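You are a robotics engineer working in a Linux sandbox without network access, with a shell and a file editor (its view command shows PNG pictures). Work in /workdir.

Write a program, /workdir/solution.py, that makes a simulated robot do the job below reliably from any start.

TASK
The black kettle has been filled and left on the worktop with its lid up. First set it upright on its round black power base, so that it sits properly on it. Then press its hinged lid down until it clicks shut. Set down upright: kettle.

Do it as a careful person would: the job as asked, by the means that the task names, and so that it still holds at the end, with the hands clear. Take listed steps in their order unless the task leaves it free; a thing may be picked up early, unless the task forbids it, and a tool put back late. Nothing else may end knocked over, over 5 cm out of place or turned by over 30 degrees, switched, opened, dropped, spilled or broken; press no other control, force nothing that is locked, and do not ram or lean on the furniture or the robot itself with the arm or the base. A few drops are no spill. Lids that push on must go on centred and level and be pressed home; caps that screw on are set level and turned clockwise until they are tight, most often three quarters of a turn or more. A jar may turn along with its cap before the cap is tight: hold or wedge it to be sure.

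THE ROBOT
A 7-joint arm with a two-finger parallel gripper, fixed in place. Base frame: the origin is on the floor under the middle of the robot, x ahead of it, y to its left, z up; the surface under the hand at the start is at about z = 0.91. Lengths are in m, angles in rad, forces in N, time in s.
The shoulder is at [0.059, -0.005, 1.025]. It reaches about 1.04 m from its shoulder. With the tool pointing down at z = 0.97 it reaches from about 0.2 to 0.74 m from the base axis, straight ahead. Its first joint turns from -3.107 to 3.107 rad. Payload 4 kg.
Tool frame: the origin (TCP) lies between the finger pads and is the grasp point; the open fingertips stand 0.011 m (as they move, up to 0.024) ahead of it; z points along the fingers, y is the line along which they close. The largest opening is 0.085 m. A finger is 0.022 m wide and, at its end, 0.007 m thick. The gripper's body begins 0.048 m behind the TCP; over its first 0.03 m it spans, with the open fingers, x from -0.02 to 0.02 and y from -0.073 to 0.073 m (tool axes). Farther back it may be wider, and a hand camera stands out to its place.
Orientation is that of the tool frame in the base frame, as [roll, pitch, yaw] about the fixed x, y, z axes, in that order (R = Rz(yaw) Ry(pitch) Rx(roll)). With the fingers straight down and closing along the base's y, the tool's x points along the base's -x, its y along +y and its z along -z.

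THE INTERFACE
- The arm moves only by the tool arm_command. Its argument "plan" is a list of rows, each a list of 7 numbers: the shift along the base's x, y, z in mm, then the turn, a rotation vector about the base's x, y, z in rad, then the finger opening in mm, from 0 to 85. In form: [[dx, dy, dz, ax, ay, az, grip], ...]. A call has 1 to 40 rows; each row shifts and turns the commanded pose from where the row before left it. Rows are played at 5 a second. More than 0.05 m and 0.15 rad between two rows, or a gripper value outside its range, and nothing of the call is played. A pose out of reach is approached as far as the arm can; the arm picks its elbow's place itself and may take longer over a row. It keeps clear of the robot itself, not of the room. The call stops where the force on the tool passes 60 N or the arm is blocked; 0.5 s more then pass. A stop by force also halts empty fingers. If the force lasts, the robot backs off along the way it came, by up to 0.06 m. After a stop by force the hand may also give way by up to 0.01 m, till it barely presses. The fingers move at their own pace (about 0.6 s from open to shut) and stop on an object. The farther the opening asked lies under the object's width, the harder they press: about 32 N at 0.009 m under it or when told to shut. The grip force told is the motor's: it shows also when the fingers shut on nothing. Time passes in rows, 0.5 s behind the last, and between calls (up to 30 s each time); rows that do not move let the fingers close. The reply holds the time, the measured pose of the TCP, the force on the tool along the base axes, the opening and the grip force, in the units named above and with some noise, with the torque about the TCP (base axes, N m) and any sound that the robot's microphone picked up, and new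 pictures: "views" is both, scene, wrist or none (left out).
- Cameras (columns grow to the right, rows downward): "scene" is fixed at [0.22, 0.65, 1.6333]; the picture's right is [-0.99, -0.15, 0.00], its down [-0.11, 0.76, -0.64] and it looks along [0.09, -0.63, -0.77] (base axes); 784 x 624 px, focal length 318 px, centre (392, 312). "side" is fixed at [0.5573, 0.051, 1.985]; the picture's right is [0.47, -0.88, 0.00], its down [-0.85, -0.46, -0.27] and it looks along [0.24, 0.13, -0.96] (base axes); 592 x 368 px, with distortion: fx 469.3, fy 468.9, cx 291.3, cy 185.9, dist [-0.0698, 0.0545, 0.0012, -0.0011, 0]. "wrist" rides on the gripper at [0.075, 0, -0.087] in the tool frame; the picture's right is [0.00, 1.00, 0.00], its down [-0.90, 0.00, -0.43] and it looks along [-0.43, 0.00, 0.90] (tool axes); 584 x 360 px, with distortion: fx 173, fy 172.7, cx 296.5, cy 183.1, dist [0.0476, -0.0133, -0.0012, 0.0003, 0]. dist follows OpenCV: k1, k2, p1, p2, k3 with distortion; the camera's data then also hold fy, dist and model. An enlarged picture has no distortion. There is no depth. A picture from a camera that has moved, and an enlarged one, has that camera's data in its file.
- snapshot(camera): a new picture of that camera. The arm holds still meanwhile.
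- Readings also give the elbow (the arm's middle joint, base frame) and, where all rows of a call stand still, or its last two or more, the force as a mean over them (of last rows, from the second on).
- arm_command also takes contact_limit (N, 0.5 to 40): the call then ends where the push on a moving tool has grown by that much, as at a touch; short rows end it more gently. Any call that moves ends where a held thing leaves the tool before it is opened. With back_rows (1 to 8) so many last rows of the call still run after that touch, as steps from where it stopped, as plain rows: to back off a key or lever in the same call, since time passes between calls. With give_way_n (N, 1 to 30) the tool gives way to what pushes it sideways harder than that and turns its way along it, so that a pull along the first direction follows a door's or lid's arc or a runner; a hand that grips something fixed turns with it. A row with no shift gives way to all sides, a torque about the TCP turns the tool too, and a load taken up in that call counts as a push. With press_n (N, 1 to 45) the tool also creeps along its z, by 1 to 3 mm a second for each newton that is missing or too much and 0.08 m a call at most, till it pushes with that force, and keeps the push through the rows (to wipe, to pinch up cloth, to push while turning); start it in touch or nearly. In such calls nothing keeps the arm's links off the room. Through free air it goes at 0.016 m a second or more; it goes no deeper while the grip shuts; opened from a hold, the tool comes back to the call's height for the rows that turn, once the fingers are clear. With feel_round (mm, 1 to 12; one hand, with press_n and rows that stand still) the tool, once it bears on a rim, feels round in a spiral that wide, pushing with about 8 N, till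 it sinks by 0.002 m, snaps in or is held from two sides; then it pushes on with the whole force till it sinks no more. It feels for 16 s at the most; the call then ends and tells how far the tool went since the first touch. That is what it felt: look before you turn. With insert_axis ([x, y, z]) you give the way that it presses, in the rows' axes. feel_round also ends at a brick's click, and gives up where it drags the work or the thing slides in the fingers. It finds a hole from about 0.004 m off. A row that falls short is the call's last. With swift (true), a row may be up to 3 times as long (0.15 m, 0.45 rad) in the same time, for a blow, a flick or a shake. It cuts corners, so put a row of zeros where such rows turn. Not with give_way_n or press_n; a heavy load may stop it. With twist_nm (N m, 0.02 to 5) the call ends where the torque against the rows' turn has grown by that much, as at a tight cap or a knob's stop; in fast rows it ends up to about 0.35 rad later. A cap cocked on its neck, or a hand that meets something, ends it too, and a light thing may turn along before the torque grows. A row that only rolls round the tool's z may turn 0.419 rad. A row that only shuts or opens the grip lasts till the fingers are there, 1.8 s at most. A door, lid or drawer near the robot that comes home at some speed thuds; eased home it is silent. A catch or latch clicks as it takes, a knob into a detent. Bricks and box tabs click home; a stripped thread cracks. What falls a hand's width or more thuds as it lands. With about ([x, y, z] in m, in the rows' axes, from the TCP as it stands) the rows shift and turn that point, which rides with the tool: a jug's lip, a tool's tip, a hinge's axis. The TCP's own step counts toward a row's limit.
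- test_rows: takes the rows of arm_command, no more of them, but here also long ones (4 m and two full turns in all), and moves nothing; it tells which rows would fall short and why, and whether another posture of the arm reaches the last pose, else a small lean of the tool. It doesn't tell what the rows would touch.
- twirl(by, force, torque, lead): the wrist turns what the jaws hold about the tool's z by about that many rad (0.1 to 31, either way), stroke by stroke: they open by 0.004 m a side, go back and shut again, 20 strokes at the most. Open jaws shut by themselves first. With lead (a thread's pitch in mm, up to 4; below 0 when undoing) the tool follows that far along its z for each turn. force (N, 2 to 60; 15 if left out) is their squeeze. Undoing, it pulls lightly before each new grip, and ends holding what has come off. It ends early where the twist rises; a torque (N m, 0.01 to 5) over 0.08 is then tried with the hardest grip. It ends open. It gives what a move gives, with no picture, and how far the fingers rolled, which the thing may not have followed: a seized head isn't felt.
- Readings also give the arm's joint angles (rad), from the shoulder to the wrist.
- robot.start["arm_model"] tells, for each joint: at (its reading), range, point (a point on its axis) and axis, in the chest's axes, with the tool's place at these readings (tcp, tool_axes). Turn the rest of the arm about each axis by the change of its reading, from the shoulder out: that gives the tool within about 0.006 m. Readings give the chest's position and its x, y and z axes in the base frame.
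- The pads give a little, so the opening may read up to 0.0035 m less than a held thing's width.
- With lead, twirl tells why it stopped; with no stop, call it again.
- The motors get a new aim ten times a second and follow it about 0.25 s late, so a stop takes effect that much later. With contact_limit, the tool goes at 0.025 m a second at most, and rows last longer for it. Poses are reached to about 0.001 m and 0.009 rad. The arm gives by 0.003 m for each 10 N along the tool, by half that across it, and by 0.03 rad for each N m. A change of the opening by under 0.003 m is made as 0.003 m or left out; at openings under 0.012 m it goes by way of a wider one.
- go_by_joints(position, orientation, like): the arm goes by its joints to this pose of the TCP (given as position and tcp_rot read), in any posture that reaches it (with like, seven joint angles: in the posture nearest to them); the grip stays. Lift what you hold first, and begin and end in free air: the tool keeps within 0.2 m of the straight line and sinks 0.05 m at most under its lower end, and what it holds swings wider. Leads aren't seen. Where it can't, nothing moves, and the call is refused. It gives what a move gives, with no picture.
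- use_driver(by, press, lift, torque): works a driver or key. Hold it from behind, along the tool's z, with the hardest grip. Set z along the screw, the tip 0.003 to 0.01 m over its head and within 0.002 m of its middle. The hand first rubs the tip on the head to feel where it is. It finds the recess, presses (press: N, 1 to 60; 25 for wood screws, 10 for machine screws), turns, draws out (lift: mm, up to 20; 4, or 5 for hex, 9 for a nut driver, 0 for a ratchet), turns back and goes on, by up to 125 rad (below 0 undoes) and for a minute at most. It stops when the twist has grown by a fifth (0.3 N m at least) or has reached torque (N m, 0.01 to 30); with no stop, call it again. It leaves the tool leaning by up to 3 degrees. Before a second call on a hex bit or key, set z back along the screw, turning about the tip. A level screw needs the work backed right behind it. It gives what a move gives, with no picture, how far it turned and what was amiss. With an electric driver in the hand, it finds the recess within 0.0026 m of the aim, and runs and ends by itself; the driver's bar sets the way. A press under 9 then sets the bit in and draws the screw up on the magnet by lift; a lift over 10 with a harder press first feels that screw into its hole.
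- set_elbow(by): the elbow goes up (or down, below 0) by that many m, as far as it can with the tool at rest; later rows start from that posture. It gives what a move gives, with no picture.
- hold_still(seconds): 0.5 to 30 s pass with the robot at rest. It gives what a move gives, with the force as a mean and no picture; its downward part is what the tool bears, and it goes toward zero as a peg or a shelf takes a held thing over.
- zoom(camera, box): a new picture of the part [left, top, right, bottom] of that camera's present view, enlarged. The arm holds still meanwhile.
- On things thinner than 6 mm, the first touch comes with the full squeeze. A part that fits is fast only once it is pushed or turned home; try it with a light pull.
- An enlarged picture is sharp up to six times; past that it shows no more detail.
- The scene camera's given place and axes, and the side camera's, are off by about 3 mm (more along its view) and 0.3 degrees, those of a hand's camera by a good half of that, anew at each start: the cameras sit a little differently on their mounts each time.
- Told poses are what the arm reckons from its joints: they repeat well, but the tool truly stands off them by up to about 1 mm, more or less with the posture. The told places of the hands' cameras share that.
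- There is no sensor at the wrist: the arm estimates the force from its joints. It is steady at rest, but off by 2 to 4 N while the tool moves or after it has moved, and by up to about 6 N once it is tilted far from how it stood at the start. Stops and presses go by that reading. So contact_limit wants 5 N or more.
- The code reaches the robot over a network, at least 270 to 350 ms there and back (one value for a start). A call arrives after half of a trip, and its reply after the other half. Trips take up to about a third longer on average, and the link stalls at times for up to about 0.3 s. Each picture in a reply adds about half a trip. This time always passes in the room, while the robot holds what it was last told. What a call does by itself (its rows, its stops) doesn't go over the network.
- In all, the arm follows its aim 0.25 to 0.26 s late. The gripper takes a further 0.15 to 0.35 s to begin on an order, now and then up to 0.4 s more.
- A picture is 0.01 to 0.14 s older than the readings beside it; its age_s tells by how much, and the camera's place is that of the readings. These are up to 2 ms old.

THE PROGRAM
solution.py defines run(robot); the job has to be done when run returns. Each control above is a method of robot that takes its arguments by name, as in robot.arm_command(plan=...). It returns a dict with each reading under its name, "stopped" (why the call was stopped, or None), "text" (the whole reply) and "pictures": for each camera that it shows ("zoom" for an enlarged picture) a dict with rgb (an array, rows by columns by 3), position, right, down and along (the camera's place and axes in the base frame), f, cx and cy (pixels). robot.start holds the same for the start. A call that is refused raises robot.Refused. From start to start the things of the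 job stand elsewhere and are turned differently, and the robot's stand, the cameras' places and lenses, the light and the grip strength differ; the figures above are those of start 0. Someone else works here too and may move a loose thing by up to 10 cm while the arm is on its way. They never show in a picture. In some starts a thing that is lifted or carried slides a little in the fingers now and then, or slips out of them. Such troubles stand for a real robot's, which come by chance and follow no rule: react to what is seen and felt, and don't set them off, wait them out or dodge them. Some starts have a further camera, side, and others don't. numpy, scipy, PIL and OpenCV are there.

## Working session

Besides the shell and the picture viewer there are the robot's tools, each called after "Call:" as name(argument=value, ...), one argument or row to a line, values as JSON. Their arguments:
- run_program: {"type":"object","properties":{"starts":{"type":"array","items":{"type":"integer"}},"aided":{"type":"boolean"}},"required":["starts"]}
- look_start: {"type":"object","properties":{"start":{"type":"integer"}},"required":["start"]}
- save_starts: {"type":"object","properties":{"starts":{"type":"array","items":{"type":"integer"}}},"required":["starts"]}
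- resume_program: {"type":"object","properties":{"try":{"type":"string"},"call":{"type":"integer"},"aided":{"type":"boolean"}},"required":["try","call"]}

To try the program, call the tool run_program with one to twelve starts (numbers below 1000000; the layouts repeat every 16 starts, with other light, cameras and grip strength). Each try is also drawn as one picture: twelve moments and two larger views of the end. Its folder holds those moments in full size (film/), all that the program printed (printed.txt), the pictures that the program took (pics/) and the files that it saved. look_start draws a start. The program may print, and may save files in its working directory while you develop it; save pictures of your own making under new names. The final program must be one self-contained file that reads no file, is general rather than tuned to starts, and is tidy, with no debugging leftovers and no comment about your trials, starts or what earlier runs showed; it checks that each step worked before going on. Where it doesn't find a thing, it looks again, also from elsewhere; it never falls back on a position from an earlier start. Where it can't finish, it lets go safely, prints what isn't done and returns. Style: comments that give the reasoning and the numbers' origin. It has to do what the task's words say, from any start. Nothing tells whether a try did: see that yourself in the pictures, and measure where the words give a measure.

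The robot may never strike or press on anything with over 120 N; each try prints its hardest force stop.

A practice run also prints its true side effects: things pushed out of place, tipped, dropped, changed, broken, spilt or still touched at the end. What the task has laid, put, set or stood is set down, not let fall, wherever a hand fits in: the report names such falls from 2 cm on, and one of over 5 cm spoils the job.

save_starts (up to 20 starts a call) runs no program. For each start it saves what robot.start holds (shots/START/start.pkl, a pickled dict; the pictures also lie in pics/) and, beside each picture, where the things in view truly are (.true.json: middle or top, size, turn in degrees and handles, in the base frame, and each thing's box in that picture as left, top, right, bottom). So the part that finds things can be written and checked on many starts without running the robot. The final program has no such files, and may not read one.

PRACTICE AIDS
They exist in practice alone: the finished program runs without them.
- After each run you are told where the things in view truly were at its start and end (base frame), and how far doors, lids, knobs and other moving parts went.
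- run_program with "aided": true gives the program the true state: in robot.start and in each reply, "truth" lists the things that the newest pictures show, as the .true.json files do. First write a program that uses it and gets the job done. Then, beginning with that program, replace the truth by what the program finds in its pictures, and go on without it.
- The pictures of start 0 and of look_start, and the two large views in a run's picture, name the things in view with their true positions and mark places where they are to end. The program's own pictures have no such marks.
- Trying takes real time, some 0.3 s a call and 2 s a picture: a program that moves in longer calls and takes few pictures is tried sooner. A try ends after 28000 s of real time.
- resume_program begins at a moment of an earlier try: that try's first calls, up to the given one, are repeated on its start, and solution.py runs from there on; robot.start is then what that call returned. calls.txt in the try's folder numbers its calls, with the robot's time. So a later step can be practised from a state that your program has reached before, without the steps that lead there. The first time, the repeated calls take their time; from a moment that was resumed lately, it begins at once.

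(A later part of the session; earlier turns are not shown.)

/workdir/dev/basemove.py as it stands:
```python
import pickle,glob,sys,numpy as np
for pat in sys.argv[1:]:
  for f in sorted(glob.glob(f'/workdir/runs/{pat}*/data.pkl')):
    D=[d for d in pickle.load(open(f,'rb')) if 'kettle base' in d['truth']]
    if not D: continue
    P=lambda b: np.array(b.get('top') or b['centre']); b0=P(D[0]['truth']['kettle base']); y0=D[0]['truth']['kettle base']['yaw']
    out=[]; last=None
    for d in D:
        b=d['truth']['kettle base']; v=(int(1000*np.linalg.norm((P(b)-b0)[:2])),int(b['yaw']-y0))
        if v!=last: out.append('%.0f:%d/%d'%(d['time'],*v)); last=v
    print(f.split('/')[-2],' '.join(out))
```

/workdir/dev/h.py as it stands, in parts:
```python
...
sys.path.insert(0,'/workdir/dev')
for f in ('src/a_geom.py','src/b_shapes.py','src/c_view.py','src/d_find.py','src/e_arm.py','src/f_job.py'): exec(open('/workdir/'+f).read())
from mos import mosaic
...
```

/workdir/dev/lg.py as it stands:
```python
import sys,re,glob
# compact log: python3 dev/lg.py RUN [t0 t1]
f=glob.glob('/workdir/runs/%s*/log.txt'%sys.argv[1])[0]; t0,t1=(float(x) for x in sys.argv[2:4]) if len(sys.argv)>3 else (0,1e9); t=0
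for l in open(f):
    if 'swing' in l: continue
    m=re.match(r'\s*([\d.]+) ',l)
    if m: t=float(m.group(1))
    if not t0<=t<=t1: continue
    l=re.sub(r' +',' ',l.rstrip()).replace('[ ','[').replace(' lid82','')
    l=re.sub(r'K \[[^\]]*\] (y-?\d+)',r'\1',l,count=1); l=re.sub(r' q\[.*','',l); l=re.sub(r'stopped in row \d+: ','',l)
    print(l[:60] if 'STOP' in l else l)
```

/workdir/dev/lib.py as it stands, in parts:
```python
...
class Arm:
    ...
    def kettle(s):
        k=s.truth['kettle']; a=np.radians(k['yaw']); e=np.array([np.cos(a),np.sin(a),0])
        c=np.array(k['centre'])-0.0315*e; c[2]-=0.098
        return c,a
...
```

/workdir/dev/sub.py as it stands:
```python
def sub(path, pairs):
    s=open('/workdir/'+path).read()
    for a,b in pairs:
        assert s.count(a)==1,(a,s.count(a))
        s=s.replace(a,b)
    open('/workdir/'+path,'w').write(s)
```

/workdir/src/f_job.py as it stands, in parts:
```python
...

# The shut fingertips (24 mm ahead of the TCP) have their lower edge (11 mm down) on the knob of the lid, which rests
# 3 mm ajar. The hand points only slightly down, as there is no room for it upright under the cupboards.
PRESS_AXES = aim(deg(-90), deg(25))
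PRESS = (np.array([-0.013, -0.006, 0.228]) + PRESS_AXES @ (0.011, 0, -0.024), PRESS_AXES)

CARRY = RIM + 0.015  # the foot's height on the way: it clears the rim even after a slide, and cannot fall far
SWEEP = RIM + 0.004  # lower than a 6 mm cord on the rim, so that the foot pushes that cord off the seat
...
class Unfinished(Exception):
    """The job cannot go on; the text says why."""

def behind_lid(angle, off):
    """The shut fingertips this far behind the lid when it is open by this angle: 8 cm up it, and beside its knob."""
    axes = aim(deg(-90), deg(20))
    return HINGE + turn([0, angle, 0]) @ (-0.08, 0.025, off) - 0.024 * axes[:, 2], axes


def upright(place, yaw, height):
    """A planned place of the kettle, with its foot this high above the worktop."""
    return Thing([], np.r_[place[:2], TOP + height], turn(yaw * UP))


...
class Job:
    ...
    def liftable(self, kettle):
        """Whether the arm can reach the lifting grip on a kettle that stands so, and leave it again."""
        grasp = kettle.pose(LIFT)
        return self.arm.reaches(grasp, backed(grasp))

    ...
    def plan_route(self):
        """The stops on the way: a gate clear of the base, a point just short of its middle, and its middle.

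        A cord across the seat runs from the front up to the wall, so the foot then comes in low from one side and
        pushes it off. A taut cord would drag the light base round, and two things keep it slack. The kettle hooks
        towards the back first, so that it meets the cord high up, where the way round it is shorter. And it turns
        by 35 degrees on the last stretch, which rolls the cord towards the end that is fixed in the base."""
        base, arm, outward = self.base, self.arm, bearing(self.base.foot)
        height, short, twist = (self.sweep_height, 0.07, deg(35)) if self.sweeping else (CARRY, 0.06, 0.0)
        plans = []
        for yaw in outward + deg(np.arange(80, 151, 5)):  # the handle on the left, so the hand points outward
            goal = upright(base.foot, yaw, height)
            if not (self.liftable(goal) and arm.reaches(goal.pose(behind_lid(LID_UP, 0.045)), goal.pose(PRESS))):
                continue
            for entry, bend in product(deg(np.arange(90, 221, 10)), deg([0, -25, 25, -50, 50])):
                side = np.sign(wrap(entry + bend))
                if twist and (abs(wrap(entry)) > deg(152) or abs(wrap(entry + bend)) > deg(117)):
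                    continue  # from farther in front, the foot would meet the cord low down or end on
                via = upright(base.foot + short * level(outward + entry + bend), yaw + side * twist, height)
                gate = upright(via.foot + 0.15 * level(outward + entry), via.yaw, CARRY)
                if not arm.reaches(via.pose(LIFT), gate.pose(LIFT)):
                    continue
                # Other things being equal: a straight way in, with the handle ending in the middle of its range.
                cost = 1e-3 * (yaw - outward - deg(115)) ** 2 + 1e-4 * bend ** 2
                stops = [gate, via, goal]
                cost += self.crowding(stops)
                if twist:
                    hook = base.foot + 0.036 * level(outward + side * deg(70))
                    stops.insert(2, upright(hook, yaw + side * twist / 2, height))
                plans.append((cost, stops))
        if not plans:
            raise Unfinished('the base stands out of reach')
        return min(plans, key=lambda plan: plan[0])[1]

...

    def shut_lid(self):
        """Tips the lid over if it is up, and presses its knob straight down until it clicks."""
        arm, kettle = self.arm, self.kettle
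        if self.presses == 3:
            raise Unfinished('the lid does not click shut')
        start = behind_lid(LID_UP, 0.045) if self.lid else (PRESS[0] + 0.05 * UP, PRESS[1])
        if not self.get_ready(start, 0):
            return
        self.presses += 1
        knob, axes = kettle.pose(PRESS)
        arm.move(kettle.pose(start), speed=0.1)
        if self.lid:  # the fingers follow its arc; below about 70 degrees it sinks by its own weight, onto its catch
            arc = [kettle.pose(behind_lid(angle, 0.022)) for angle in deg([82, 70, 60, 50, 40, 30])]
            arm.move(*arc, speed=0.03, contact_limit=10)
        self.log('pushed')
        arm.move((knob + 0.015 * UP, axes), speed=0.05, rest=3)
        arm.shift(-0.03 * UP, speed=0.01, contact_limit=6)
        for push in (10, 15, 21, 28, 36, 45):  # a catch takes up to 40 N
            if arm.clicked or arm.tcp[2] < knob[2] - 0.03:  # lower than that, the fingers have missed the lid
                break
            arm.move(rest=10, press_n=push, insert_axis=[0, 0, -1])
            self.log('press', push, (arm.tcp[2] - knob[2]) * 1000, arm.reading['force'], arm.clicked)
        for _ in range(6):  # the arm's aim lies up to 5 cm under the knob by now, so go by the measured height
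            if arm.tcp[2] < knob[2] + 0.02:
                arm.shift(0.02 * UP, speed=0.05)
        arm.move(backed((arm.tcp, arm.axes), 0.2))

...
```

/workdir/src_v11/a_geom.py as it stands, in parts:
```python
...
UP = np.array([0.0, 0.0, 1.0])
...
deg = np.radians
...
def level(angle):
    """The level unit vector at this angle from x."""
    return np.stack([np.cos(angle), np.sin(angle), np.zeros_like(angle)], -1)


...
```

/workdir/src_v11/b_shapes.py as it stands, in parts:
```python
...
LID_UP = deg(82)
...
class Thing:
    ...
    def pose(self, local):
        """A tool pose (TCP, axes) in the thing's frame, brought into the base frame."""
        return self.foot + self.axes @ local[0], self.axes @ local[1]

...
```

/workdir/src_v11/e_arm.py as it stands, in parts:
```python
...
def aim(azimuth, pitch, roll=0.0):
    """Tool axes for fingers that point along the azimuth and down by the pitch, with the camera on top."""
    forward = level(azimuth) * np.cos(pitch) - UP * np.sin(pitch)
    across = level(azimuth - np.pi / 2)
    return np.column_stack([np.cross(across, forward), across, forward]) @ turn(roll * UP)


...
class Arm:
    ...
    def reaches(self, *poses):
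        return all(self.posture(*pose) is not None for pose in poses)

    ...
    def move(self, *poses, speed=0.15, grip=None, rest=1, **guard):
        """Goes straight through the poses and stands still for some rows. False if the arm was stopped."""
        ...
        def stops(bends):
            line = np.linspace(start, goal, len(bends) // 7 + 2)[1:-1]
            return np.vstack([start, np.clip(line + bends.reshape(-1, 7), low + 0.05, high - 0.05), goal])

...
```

View /workdir/m.png

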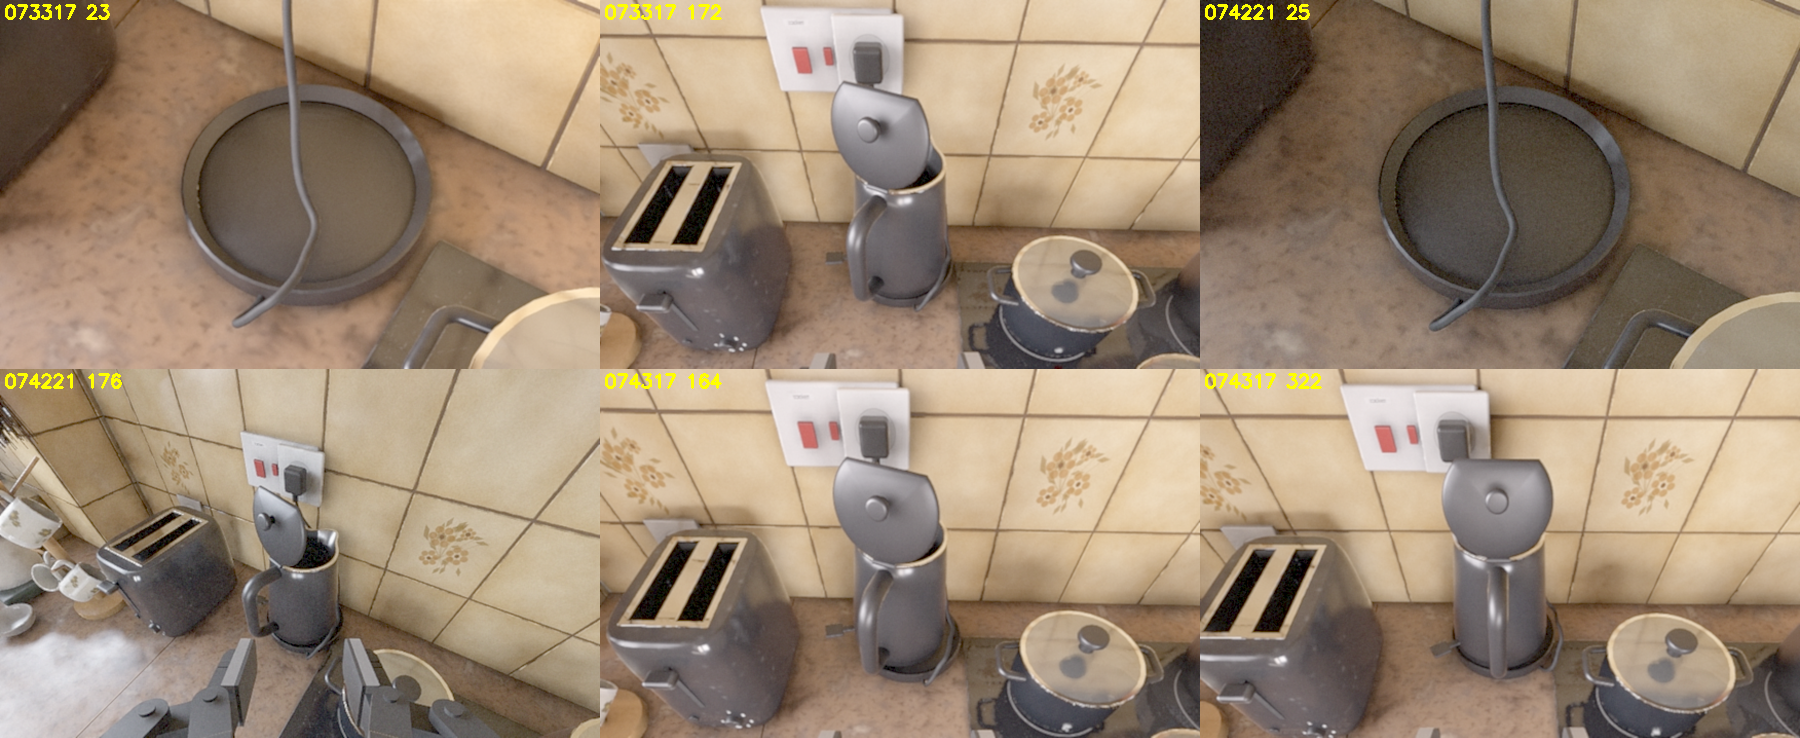

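```bash
cd /workdir; python3 - <<'E'
exec(open('dev/sub.py').read())
sub('src/f_job.py',[
("""# The shut fingertips (24 mm ahead of the TCP) have their lower edge (11 mm down) on the knob of the lid, which rests
# 3 mm ajar. The hand points only slightly down, as there is no room for it upright under the cupboards.
PRESS_AXES = aim(deg(-90), deg(25))
PRESS = (np.array([-0.013, -0.006, 0.228]) + PRESS_AXES @ (0.011, 0, -0.024), PRESS_AXES)

""",""),
('''def behind_lid(angle, off):
    """The shut fingertips this far behind the lid when it is open by this angle: 8 cm up it, and beside its knob."""
    axes = aim(deg(-90), deg(20))
''','''def on_knob(azimuth):
    """The shut fingertips (24 mm ahead of the TCP) with their lower edge (11 mm down) just past the middle of the knob
    of the lid, which rests 3 mm ajar. They point only slightly down: under the cupboards an upright hand has no room."""
    axes = aim(azimuth, deg(25))
    return np.array([-0.013, 0, 0.228]) + 0.006 * level(azimuth) + axes @ (0.011, 0, -0.024), axes


def behind_lid(azimuth, angle=LID_UP, off=0.045):
    """The shut fingertips this far behind the lid when it is open by this angle: 8 cm up it, and beside its knob."""
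    axes = aim(azimuth, deg(20))
'''),
("""            if not (self.liftable(goal) and arm.reaches(goal.pose(behind_lid(LID_UP, 0.045)), goal.pose(PRESS))):
""","""            if not (self.liftable(goal) and self.lid_in_reach(goal, deg(-90))):
"""),
('''    def shut_lid(self):
''','''    def lid_in_reach(self, kettle, azimuth):
        return self.arm.reaches(kettle.pose(behind_lid(azimuth)), kettle.pose(on_knob(azimuth)))

    def shut_lid(self):
'''),
("""        start = behind_lid(LID_UP, 0.045) if self.lid else (PRESS[0] + 0.05 * UP, PRESS[1])
""","""        # The fingers point along the hinge or, if that is out of reach, come more from the side of the handle.
        azimuth = next((angle for angle in deg([-90, -105, -120, -135]) if self.lid_in_reach(kettle, angle)), None)
        if azimuth is None:
            raise Unfinished('the lid is out of reach')
        press = on_knob(azimuth)
        start = behind_lid(azimuth) if self.lid else (press[0] + 0.05 * UP, press[1])
"""),
("kettle.pose(PRESS)\n        arm.move(kettle","kettle.pose(press)\n        arm.move(kettle"),
("behind_lid(angle, 0.022)","behind_lid(azimuth, angle, 0.022)"),
("0.07, deg(35)) if","0.07, deg(22)) if"),
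("by 35 degrees","by 22 degrees"),
("""                    hook = base.foot + 0.036 * level(outward + side * deg(70))
                    stops.insert(2, upright(hook, yaw + side * twist / 2, height))
""","""                    stops.insert(2, upright(base.foot + 0.036 * level(outward + side * deg(70)), via.yaw, height))
"""),
("cost = 1e-3 * (yaw - outward - deg(115)) ** 2","cost = 1e-3 * (yaw - outward - deg(120)) ** 2"),
])
E
grep -n "PRESS\|behind_lid" src/*.py dev/*.py; sh dev/build.sh; cd dev; cat replan.py
```

```text
src/f_job.py:33:def behind_lid(azimuth, angle=LID_UP, off=0.045):
src/f_job.py:500:        return self.arm.reaches(kettle.pose(behind_lid(azimuth)), kettle.pose(on_knob(azimuth)))
src/f_job.py:512:        start = behind_lid(azimuth) if self.lid else (press[0] + 0.05 * UP, press[1])
src/f_job.py:519:            arc = [kettle.pose(behind_lid(azimuth, angle, 0.022)) for angle in deg([82, 70, 60, 50, 40, 30])]
dev/replan.py:23:    print('  lid ok', [int(np.degrees(y-out)+.5) for y in out+deg(np.arange(60,200,5)) if job.arm.reaches(*[upright(base.foot,y,SWEEP).pose(p) for p in (behind_lid(LID_UP,.045),PRESS)])])
dev/x_press.py:6:    job.get_ready((PRESS[0] + 0.05 * UP, PRESS[1]), 0)
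dev/x_press.py:7:    knob, axes = job.kettle.pose(PRESS)
from h import *
class Rb:
    def __init__(s,n): s.start=pickle.load(open(f'/workdir/shots/{n}/start.pkl','rb'))
def setup(run):
    D=load(run); n=int(run.split('start')[1])%16
    i=[k for k,x in enumerate(D) if x.get('tag')=='base'][0]
    j=[k for k,x in enumerate(D) if x.get('tag')=='find'][0]
    job=Job(Rb(n))
    wide=[vw(D[i-3]),vw(D[i-2])]; z=[vw(D[i-1]),vw(D[i])]
    kv=[vw(D[j-1]),vw(D[j])]
    g=plane(np.r_[0.7,0,TOP],0.7)
    job.kettle=search_kettle(kv,g,LID_UP,None); job.base=search_base(z,g,job.kettle)
    job.worktop=Worktop(wide+wide[:1],job.base,job.kettle); job.cord=cord_on_seat(z[0],job.base,job.kettle)
    return job
if __name__=='__main__':
  ims=[]
  for run in sys.argv[1:]:
    job=setup(run); base=job.base
    st=job.plan_route()
    print(run,[np.r_[(k.foot-base.foot)[:2]*1000,np.degrees(k.yaw)].astype(int).tolist() for k in st], 'out %.0f'%np.degrees(bearing(base.foot)))
    out=bearing(base.foot)
    print('  liftable', [int(np.degrees(y-out)+.5) for y in out+deg(np.arange(60,200,5)) if job.liftable(upright(base.foot,y,SWEEP))])
    print('  lid ok', [int(np.degrees(y-out)+.5) for y in out+deg(np.arange(60,200,5)) if job.arm.reaches(*[upright(base.foot,y,SWEEP).pose(p) for p in (behind_lid(LID_UP,.045),PRESS)])])
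    im=np.where(job.worktop.room[...,None]>0,(220,220,220),(90,90,90)).astype(np.uint8); im=cv2.resize(im,None,fx=5,fy=5,interpolation=0)
    def P(p): c=(p-job.worktop.corner)/0.002+2.5; return (int(c[1]),int(c[0]))
    cv2.circle(im,P(base.foot),45,(0,0,0),1)
    for k in [job.kettle]+list(st):
        cv2.circle(im,P(k.foot),39,(0,0,255),1)
        pts=[k.foot+k.axes@np.array(p) for p in [(0.078,0,0),(0.137,0,0),(0.16,-0.02,0),(0.18,0.06,0),(0.16,0.12,0)]]
        cv2.polylines(im,[np.array([P(p) for p in pts])],False,(255,0,0),1)
    ims.append(im[::-1,::-1].copy())
  mosaic(ims,3,labels=sys.argv[1:])
```

```bash
cd /workdir; python3 - <<'E'
exec(open('dev/sub.py').read())
sub('src/f_job.py',[("0.07, deg(22)) if","0.07, deg(25)) if"),("by 22 degrees","by 25 degrees"),
("cost = 1e-3 * (yaw - outward - deg(120)) ** 2","cost = 1e-3 * (yaw - outward - deg(115)) ** 2")])
sub('dev/replan.py',[("job.arm.reaches(*[upright(base.foot,y,SWEEP).pose(p) for p in (behind_lid(LID_UP,.045),PRESS)])])","job.lid_in_reach(upright(base.foot,y,SWEEP),deg(-90))], 'any', [int(np.degrees(y-out)+.5) for y in out+deg(np.arange(60,200,5)) if any(job.lid_in_reach(upright(base.foot,y,SWEEP),a) for a in deg([-90,-105,-120,-135]))][-1:]")])
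E
sh dev/build.sh; cd dev; python3 replan.py 073_start333 073_start317 2>&1 | tail
```

```text
  File "/workdir/dev/replan.py", line 23
    print('  lid ok', [int(np.degrees(y-out)+.5) for y in out+deg(np.arange(60,200,5)) if job.lid_in_reach(upright(base.foot,y,SWEEP),deg(-90))], 'any', [int(np.degrees(y-out)+.5) for y in out+deg(np.arange(60,200,5)) if any(job.lid_in_reach(upright(base.foot,y,SWEEP),a) for a in deg([-90,-105,-120,-135]))][-1:]
         ^
SyntaxError: '(' was never closed
```

Call:
run_program(
  starts=[333,317,221,125],
  aided=true,
)

```text
start 333: the program ran to its end; ended at 633 s after 328 calls; force stops 0; side effects: none; picture: runs/075_start333/film.png
truly, at the start (base frame, m): kettle middle [0.68, 0.1, 1.008], turned 157.0 degrees; kettle base top [0.887, -0.221, 0.927], turned 52.0 degrees; kettle lid middle [0.659, 0.108, 1.166], turned to 81.9 degrees (shut 0.0, open 82.0); hob power key middle [0.367, -0.063, 0.916], slid to -0.0 (shut 0.0, open 0.002); hob minus key middle [0.339, -0.091, 0.916], slid to -0.0 (shut 0.0, open 0.002); hob plus key middle [0.31, -0.12, 0.916], slid to -0.0 (shut 0.0, open 0.002); hob one zone key middle [0.268, -0.162, 0.916], slid to -0.0 (shut 0.0, open 0.002); pan lid middle [0.438, -0.269, 1.021], turned -135.0 degrees; hob two zone key middle [0.24, -0.19, 0.916], slid to -0.0 (shut 0.0, open 0.002); hob three zone key middle [0.211, -0.218, 0.916], slid to -0.0 (shut 0.0, open 0.002); saucepan middle [0.422, -0.322, 0.967], turned -107.0 degrees; hob four zone key middle [0.183, -0.247, 0.916], slid to -0.0 (shut 0.0, open 0.002); kettle switch middle [0.695, 0.198, 0.932], turned to -0.0 degrees (shut 0.0, open 14.0); pan lid middle [0.643, -0.325, 1.031], turned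 -135.0 degrees
truly, at the end (base frame, m): kettle middle [0.875, -0.211, 1.024], turned 128.0 degrees; kettle lid middle [0.892, -0.233, 1.125], turned to -0.0 degrees (shut 0.0, open 82.0); pan lid middle [0.643, -0.325, 1.031], turned -135.0 degrees; pan lid middle [0.438, -0.269, 1.021], turned -135.0 degrees
truly, parts that move: kettle lid turns from 0 (shut) to 82 (open) degrees: 81.9 at the start, -0 to 82 on the way, -0 at the end; hob power key slides from 0 (shut) to 2 (open) mm: -0 at the start, -0 to -0 on the way, -0 at the end; hob minus key slides from 0 (shut) to 2 (open) mm: -0 at the start, -0 to -0 on the way, -0 at the end; hob plus key slides from 0 (shut) to 2 (open) mm: -0 at the start, -0 to -0 on the way, -0 at the end; hob one zone key slides from 0 (shut) to 2 (open) mm: -0 at the start, -0 to -0 on the way, -0 at the end; hob two zone key slides from 0 (shut) to 2 (open) mm: -0 at the start, -0 to -0 on the way, -0 at the end; hob three zone key slides from 0 (shut) to 2 (open) mm: -0 at the start, -0 to -0 on the way, -0 at the end; hob four zone key slides from 0 (shut) to 2 (open) mm: -0 at the start, -0 to -0 on the way, -0 at the end
Done: the kettle sits on its base, and its lid has clicked shut.

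start 317: the program ran to its end; ended at 242 s after 132 calls; force stops 0; side effects: none; picture: runs/075_start317/film.png
truly, at the start (base frame, m): kettle middle [0.68, 0.1, 1.008], turned 157.0 degrees; kettle base top [0.887, -0.221, 0.927], turned 52.0 degrees; kettle lid middle [0.659, 0.108, 1.166], turned to 81.9 degrees (shut 0.0, open 82.0); hob power key middle [0.367, -0.063, 0.916], slid to -0.0 (shut 0.0, open 0.002); hob minus key middle [0.339, -0.091, 0.916], slid to -0.0 (shut 0.0, open 0.002); hob plus key middle [0.31, -0.12, 0.916], slid to -0.0 (shut 0.0, open 0.002); hob one zone key middle [0.268, -0.162, 0.916], slid to -0.0 (shut 0.0, open 0.002); pan lid middle [0.438, -0.269, 1.021], turned -135.0 degrees; hob two zone key middle [0.24, -0.19, 0.916], slid to -0.0 (shut 0.0, open 0.002); hob three zone key middle [0.211, -0.218, 0.916], slid to -0.0 (shut 0.0, open 0.002); saucepan middle [0.422, -0.322, 0.967], turned -107.0 degrees; hob four zone key middle [0.183, -0.247, 0.916], slid to -0.0 (shut 0.0, open 0.002); kettle switch middle [0.695, 0.198, 0.932], turned to -0.0 degrees (shut 0.0, open 14.0); pan lid middle [0.643, -0.325, 1.031], turned -135.0 degrees
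truly, at the end (base frame, m): kettle middle [0.878, -0.192, 1.024], turned 116.0 degrees; kettle base top [0.893, -0.226, 0.927], turned 62.0 degrees; kettle lid middle [0.89, -0.217, 1.125], turned to -0.0 degrees (shut 0.0, open 82.0); pan lid middle [0.438, -0.269, 1.021], turned -135.0 degrees; pan lid middle [0.643, -0.325, 1.031], turned -135.0 degrees; kettle cord middle [0.86, -0.246, 1.027]
truly, parts that move: kettle lid turns from 0 (shut) to 82 (open) degrees: 81.9 at the start, -0 to 81.9 on the way, -0 at the end; hob power key slides from 0 (shut) to 2 (open) mm: -0 at the start, -0 to -0 on the way, -0 at the end; hob minus key slides from 0 (shut) to 2 (open) mm: -0 at the start, -0 to -0 on the way, -0 at the end; hob plus key slides from 0 (shut) to 2 (open) mm: -0 at the start, -0 to -0 on the way, -0 at the end; hob one zone key slides from 0 (shut) to 2 (open) mm: -0 at the start, -0 to -0 on the way, -0 at the end; hob two zone key slides from 0 (shut) to 2 (open) mm: -0 at the start, -0 to -0 on the way, -0 at the end; hob three zone key slides from 0 (shut) to 2 (open) mm: -0 at the start, -0 to -0 on the way, -0 at the end; hob four zone key slides from 0 (shut) to 2 (open) mm: -0 at the start, -0 to -0 on the way, -0 at the end
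Done: the kettle sits on its base, and its lid has clicked shut.

start 221: the program ran to its end; ended at 698 s after 337 calls; force stops 0; side effects: none; picture: runs/075_start221/film.png
truly, at the start (base frame, m): kettle middle [0.68, 0.1, 1.008], turned 157.0 degrees; kettle base top [0.887, -0.221, 0.927], turned 52.0 degrees; kettle lid middle [0.659, 0.108, 1.166], turned to 81.9 degrees (shut 0.0, open 82.0); hob power key middle [0.367, -0.063, 0.916], slid to -0.0 (shut 0.0, open 0.002); hob minus key middle [0.339, -0.091, 0.916], slid to -0.0 (shut 0.0, open 0.002); pan lid middle [0.438, -0.269, 1.021], turned -135.0 degrees; hob plus key middle [0.31, -0.12, 0.916], slid to -0.0 (shut 0.0, open 0.002); kettle switch middle [0.695, 0.198, 0.932], turned to -0.0 degrees (shut 0.0, open 14.0); saucepan middle [0.422, -0.322, 0.967], turned -107.0 degrees; pan lid middle [0.643, -0.325, 1.031], turned -135.0 degrees; stew pan middle [0.643, -0.325, 0.964], turned -135.0 degrees; kettle cord middle [0.868, -0.204, 1.018]
truly, at the end (base frame, m): kettle middle [0.876, -0.192, 1.024], turned 116.0 degrees; kettle base top [0.888, -0.225, 0.927], turned 56.0 degrees; kettle lid middle [0.888, -0.218, 1.125], turned to -0.0 degrees (shut 0.0, open 82.0); pan lid middle [0.648, -0.322, 1.031], turned -137.0 degrees; pan lid middle [0.438, -0.269, 1.021], turned -135.0 degrees; kettle cord middle [0.863, -0.246, 1.025]
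truly, parts that move: kettle lid turns from 0 (shut) to 82 (open) degrees: 81.9 at the start, -0 to 82 on the way, -0 at the end; hob power key slides from 0 (shut) to 2 (open) mm: -0 at the start, -0 to -0 on the way, -0 at the end; hob minus key slides from 0 (shut) to 2 (open) mm: -0 at the start, -0 to -0 on the way, -0 at the end; hob plus key slides from 0 (shut) to 2 (open) mm: -0 at the start, -0 to -0 on the way, -0 at the end; kettle switch turns from 0 (shut) to 14 (open) degrees: -0 at the start, -0 to -0 on the way, 0 at the end; kettle socket switch turns from 0 (shut) to 16 (open) degrees: 16 at the start, 16 to 16 on the way, 16 at the end; toaster browning dial turns from 0 (shut) to 250 (open) degrees: 100 at the start, 100 to 100 on the way, 100 at the end; dryer water tank slides from 0 (shut) to 260 (open) mm: 0 at the start, 0 to 0 on the way, 0 at the end
Done: the kettle sits on its base, and its lid has clicked shut.

start 125: the program ran to its end; ended at 241 s after 131 calls; force stops 0; side effects: none; picture: runs/075_start125/film.png
truly, at the start (base frame, m): kettle middle [0.68, 0.1, 1.008], turned 157.0 degrees; kettle base top [0.887, -0.221, 0.927], turned 52.0 degrees; kettle lid middle [0.659, 0.108, 1.166], turned to 81.9 degrees (shut 0.0, open 82.0); hob power key middle [0.367, -0.063, 0.916], slid to -0.0 (shut 0.0, open 0.002); hob minus key middle [0.339, -0.091, 0.916], slid to -0.0 (shut 0.0, open 0.002); hob plus key middle [0.31, -0.12, 0.916], slid to -0.0 (shut 0.0, open 0.002); hob one zone key middle [0.268, -0.162, 0.916], slid to -0.0 (shut 0.0, open 0.002); pan lid middle [0.438, -0.269, 1.021], turned -135.0 degrees; hob two zone key middle [0.24, -0.19, 0.916], slid to -0.0 (shut 0.0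, open 0.002); hob three zone key middle [0.211, -0.218, 0.916], slid to -0.0 (shut 0.0, open 0.002); saucepan middle [0.422, -0.322, 0.967], turned -107.0 degrees; dryer dial middle [0.371, -0.043, 0.762], turned to 0.0 degrees (shut 0.0, open 300.0); hob four zone key middle [0.183, -0.247, 0.916], slid to -0.0 (shut 0.0, open 0.002); kettle switch middle [0.695, 0.198, 0.932], turned to -0.0 degrees (shut 0.0, open 14.0); pan lid middle [0.643, -0.325, 1.031], turned -135.0 degrees
truly, at the end (base frame, m): kettle middle [0.866, -0.195, 1.024], turned 135.0 degrees; kettle base top [0.889, -0.222, 0.927], turned 67.0 degrees; kettle lid middle [0.885, -0.215, 1.125], turned to -0.0 degrees (shut 0.0, open 82.0); pan lid middle [0.438, -0.269, 1.021], turned -135.0 degrees; pan lid middle [0.643, -0.325, 1.031], turned -135.0 degrees
truly, parts that move: kettle lid turns from 0 (shut) to 82 (open) degrees: 81.9 at the start, -0 to 82 on the way, -0 at the end; hob power key slides from 0 (shut) to 2 (open) mm: -0 at the start, -0 to -0 on the way, -0 at the end; hob minus key slides from 0 (shut) to 2 (open) mm: -0 at the start, -0 to -0 on the way, -0 at the end; hob plus key slides from 0 (shut) to 2 (open) mm: -0 at the start, -0 to -0 on the way, -0 at the end; hob one zone key slides from 0 (shut) to 2 (open) mm: -0 at the start, -0 to -0 on the way, -0 at the end; hob two zone key slides from 0 (shut) to 2 (open) mm: -0 at the start, -0 to -0 on the way, -0 at the end; hob three zone key slides from 0 (shut) to 2 (open) mm: -0 at the start, -0 to -0 on the way, -0 at the end; dryer dial turns from 0 (shut) to 300 (open) degrees: 0 at the start, 0 to 0 on the way, 0 at the end
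Done: the kettle sits on its base, and its lid has clicked shut.
```

```bash
cd /workdir; cp final_v4.py solution.py; python3 dev/basemove.py 075
```

```text
075_start125 13:0/0 145:4/4 166:2/15
075_start221 13:0/0 179:1/1 262:1/2 324:2/2 328:4/4
075_start317 13:0/0 146:1/1 148:4/4 171:7/10
075_start333 12:0/0 135:1/1 212:0/1 379:1/3 402:2/3 453:4/5 456:13/11 477:13/12 532:13/13 536:13/17 560:13/19
```

```bash
cd /workdir; cmp solution.py final_v4.py && echo "solution = v4"; python3 dev/lg.py 075_start221 100 720 | grep -v "find\|kettle y\|ready" | cut -c1-165 | awk '/elbow/ && !/dz -?0.0[0-1]? /&& !/dz -?0.00/ {print; next} /elbow/{next} {print}' | awk '{ if ($2=="hold") { match($0,/T k-b\[-?[0-9]+ -?[0-9]+/); s=substr($0,RSTART+6,RLENGTH-6); split(s,a," "); if (a[1]*a[1]+a[2]*a[2]>60*60) next } print }' | head -70
```

```text
solution = v4
122.8 hold y131 ln[0.1 0. ] s0.58 B s0.00 k-b[-2 55 27] | eK[-1 -2 -1] ey-1.5 eB[0 0] T k-b[-2 57 28] ln[0.3 0.7] by52 n0 | F[0 0 -13] g45.1/22
126.8 hold y131 ln[-0.2 0.1] s0.57 B s0.31 k-b[8 45 26] | eK[0 -1 -2] ey-1.3 eB[1 -1] T k-b[9 45 28] ln[0.1 0.4] by52 n9 | F[0 -1 -13] g45.1/22
130.6 hold y131 ln[-0.3 0.6] s0.55 B s0.62 k-b[18 33 26] | eK[-1 1 -2] ey-1.7 eB[1 -1] T k-b[21 31 28] ln[0.7 0.6] by52 n28 | F[0 -1 -13] g45.1/22
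134.5 hold y128 ln[0.2 1.3] s0.52 B s0.65 k-b[20 29 27] | eK[0 -1 -2] ey-1.4 eB[2 -1] T k-b[23 30 29] ln[0.6 1.8] by52 n28 | F[0 -1 -12] g45.1/21
138.8 hold y122 ln[0.5 1.1] s0.56 B s0.63 k-b[17 20 28] | eK[-2 -1 -2] ey-1.5 eB[2 -1] T k-b[21 21 30] ln[1.1 1.7] by52 n37 | F[0 0 -12] g45.1/22
145.8 hold y120 ln[-0. -0.3] s0.55 B s0.58 k-b[20 16 24] | eK[-1 0 -3] ey-1.5 eB[2 -1] T k-b[22 15 26] ln[0.8 0. ] by52 n39 | F[0 1 -13] g44.5/19
 elbow -0.056 [-0.7 0.8 -0.7 1.4 -0.1 0.1 1.3] [-0.8 1. -1.2 1.4 1.4 0.3 0. ] dz -0.064 tcp [-0.6 0.7 0.3] 151.5
154.7 hold y118 ln[1.9 -2.4] s0.41 B s0.63 k-b[24 4 11] | eK[8 -5 -16] ey-1.8 eB[2 -1] T k-b[18 8 28] ln[0.6 -3.5] by52 n38 | F[-2 1 -12] g42.3/17
 STOP the force on the tool changed by as much as was asked;
158.5 down y118 ln[3.3 -0.7] s0.41 B s0.63 k-b[28 3 11] | eK[10 -6 -14] ey-2.0 eB[1 0] T k-b[20 9 26] ln[1.3 -2.2] by53 | F[-2 1 -8] g42.3/17
188.7 base y118 ln[-0.4 3.5] s0.55 B s0.66 k-b[22 21 22] | eK[-4 -1 1] ey-1.4 eB[2 -2] T k-b[28 19 21] ln[0. 4.4] by53 | F[-3 -1 0] g48.4/0
188.7 route [-101.0, 190.0, 130.0] [-13.0, 68.0, 130.0] [20.0, 29.0, 130.0] 1.0 0.0
 REFUSED go_by_joints it found no way there; nothing moved [0.89, -0.26, 1.36] [-0.61, 0.74, -0.36, 1.03, 0.82, -0.47, 0.3]
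230.1 hold y120 ln[1.3 4.4] s0.61 B s0.54 k-b[28 22 25] | eK[1 1 3] ey1.2 eB[1 -2] T k-b[28 19 22] ln[0.9 4.8] by53 n29 | F[1 -3 -5] g44.0/16
234.3 hold y117 ln[-0.4 0.9] s0.61 B s0.60 k-b[24 21 24] | eK[-3 0 2] ey-1.2 eB[1 -2] T k-b[28 19 22] ln[-0. 1.5] by53 n41 | F[0 -1 -11] g43.7/19
238.7 hold y122 ln[0.2 -0.1] s0.31 B s0.53 k-b[3 0 22] | eK[-23 -18 0] ey-9.8 eB[1 -2] T k-b[27 17 22] ln[0.5 4.5] by53 n45 | F[1 1 -11] g43.1/19
 STOP the force on the tool changed by as much as was asked;
243.3 down y122 ln[0.7 0.2] s0.31 B s0.53 k-b[4 2 20] | eK[-22 -14 -1] ey-8.6 eB[1 -2] T k-b[27 14 21] ln[1.9 4. ] by53 | F[1 0 -5] g42.3/16
271.4 base y129 ln[0.5 3.3] s0.52 B s0.67 k-b[22 16 22] | eK[-2 -1 2] ey-1.2 eB[2 -2] T k-b[26 15 21] ln[0.7 3.8] by54 | F[-2 -2 1] g45.9/0
271.4 route [-101.0, 190.0, 130.0] [-13.0, 68.0, 130.0] [20.0, 29.0, 130.0] 1.0 0.0
 REFUSED go_by_joints it found no way there; nothing moved [0.74, 0.59, 1.33] [0.32, 0.89, -0.76, 0.86, 1.16, -0.19, -0.66]
315.0 hold y130 ln[2.5 4.2] s0.58 B s0.64 k-b[27 19 26] | eK[1 1 5] ey0.9 eB[1 -2] T k-b[27 16 21] ln[2. 4.3] by54 n33 | F[1 0 -6] g43.1/21
319.0 hold y127 ln[0.1 2.3] s0.57 B s0.62 k-b[25 16 23] | eK[-3 0 2] ey-1.1 eB[1 -2] T k-b[29 15 21] ln[0.5 2.7] by54 n38 | F[-2 0 -10] g43.1/17
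323.6 hold y134 ln[-0.3 2.7] s0.36 B s0.60 k-b[9 9 23] | eK[-10 -10 1] ey-4.8 eB[1 -2] T k-b[20 18 22] ln[0.1 5.2] by54 n42 | F[2 1 -11] g42.3/16
327.9 hold y141 ln[0.3 3.2] s0.54 B s0.64 k-b[14 17 21] | eK[-1 0 1] ey-0.4 eB[1 -2] T k-b[16 15 21] ln[0.7 3.4] by56 n38 | F[0 2 -11] g42.0/19
 STOP the force on the tool changed by as much as was asked;
332.9 down y141 ln[1.3 3.3] s0.54 B s0.64 k-b[15 16 21] | eK[-1 2 0] ey-0.2 eB[1 -2] T k-b[17 12 22] ln[2.4 3.3] by56 | F[-1 0 -7] g41.2/16
362.6 base y142 ln[1.4 3.3] s0.56 B s0.67 k-b[17 15 22] | eK[2 -1 1] ey0.7 eB[2 -2] T k-b[17 14 21] ln[1.2 3.5] by56 | F[-2 0 1] g45.9/0
362.6 route [-100.0, 190.0, 125.0] [-12.0, 68.0, 125.0] [20.0, 29.0, 125.0] 1.0 0.0
404.6 hold y142 ln[0.5 3.7] s0.53 B s0.64 k-b[15 20 21] | eK[-1 1 0] ey-0.3 eB[1 -1] T k-b[17 17 21] ln[1.2 3.4] by56 n37 | F[-1 -1 -12] g43.7/18
 STOP the arm was blocked; the commanded pose is now the mea
408.9 hold y140 ln[0.1 3.2] s0.45 B s0.69 k-b[19 21 21] | eK[-1 -1 0] ey-1.1 eB[1 -1] T k-b[21 21 22] ln[0.7 4.3] by56 n36 | F[-1 -1 -5] g42.8/13
 STOP the force on the tool changed by as much as was asked;
440.2 down y126 ln[0.3 -0.1] s0.67 B s0.50 k-b[-100 190 1] | eK[1 1 1] ey0.4 eB[1 -1] T k-b[-100 188 0] ln[0.2 0.3] by56 | F[1 -2 -9] g42.8/19
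463.4 base y126 ln[-0. -0.] s0.42 B s0.58 k-b[-98 189 0] | eK[1 1 0] ey0.5 eB[1 -1] T k-b[-99 187 0] ln[0.2 0.1] by56 | F[0 0 0] g45.9/0
463.4 route [-100.0, 190.0, 125.0] [-13.0, 68.0, 125.0] [20.0, 29.0, 125.0] 1.0 0.0
547.0 hold y124 ln[-0.5 -0.2] s0.62 B s0.00 k-b[-7 52 25] | eK[4 2 -2] ey0.3 eB[1 0] T k-b[-10 50 27] ln[-0.4 -0.5] by56 n0 | F[-1 -1 -13] g44.0/18
553.9 hold y126 ln[0. -0.3] s0.62 B s0.21 k-b[7 41 27] | eK[5 3 -1] ey0.7 eB[1 0] T k-b[3 38 28] ln[0.1 -0.8] by56 n4 | F[0 -2 -13] g44.5/18
560.4 hold y126 ln[0. 0.2] s0.57 B s0.67 k-b[19 31 27] | eK[5 3 -1] ey1.1 eB[2 0] T k-b[16 28 28] ln[0. -0.1] by56 n34 | F[0 0 -13] g44.5/17
567.1 hold y121 ln[0.1 0.6] s0.57 B s0.67 k-b[18 25 27] | eK[4 2 -2] ey0.8 eB[2 0] T k-b[16 22 29] ln[0.5 0.5] by56 n37 | F[0 -1 -14] g44.5/18
573.9 hold y113 ln[-0.8 0.8] s0.59 B s0.61 k-b[12 18 25] | eK[-1 1 -4] ey-1.8 eB[2 0] T k-b[15 17 29] ln[0.3 1.3] by56 n44 | F[0 0 -12] g44.5/18
577.8 hold y111 ln[0. 0.9] s0.57 B s0.68 k-b[15 12 26] | eK[0 1 -4] ey-1.4 eB[2 -1] T k-b[16 10 30] ln[0.9 1.1] by56 n43 | F[-1 0 -12] g44.8/19
 elbow -0.021 [-0.8 1. -1. 1.3 0.6 0.3 0.8] [-0.8 1. -1.2 1.3 1. 0.3 0.5] dz -0.027 tcp [0.3 0.4 0.3] 581.3
584.2 hold y108 ln[-0.3 1.3] s0.57 B s0.66 k-b[16 6 23] | eK[0 1 -5] ey-1.0 eB[2 0] T k-b[17 5 29] ln[0.8 1.7] by56 n42 | F[0 1 -13] g45.6/21
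 elbow -0.05 [-0.6 0.8 -0.8 1.3 1. 0.2 0.1] [-0.7 1. -1.1 1.3 1.5 0.4 -0.1] dz -0.05 tcp [0.7 -0.3 1.3] 587.8
590.0 hold y112 ln[-1.3 -1.3] s0.58 B s0.60 k-b[6 5 23] | eK[1 1 -6] ey-1.2 eB[2 -1] T k-b[7 3 29] ln[-0.1 -1.1] by56 n53 | F[0 1 -12] g45.1/22
593.7 hold y113 ln[-1. -1.2] s0.57 B s0.53 k-b[2 2 22] | eK[2 1 -9] ey-1.2 eB[2 0] T k-b[2 1 30] ln[0.6 -1.2] by56 n47 | F[0 0 -13] g44.8/22
 STOP the force on the tool changed by as much as was asked;
598.7 down y113 ln[0.5 -0.8] s0.57 B s0.53 k-b[3 0 12] | eK[-1 -2 -7] ey-4.9 eB[2 0] T k-b[6 2 19] ln[1.7 -2.3] by56 | F[-2 0 -7] g44.0/19
628.3 base y115 ln[-0.2 -0.6] s0.54 B s0.61 k-b[-3 5 17] | eK[-1 0 1] ey-0.5 eB[3 -1] T k-b[2 4 16] ln[0. -0.] by56 | F[-2 -1 0] g48.7/0
656.7 pushed y115 ln[-0.1 -0.6] s0.59 B s0.61 k-b[-3 5 18] | eK[-2 0 2] ey-0.4 eB[3 -1] T k-b[2 4 16] ln[0. -0.] by56 lid3 | F[0 -1 1] g0.0/24
 STOP the force on the tool changed by as much as was asked;
665.8 press 10.0 -1.28 [1.2, -2.7, 9.1] 0.0
 heard: click 668.8
668.8 press 15.0 -4.08 [3.5, -3.7, 14.5] 1.0
694.7 base y116 ln[-1. -0.5] s0.53 B s0.61 k-b[0 5 14] | eK[1 0 -2] ey-0.3 eB[3 -1] T k-b[2 5 16] ln[-0. -0.] by56 lid-0 | F[-3 0 1] g0.0/24
```

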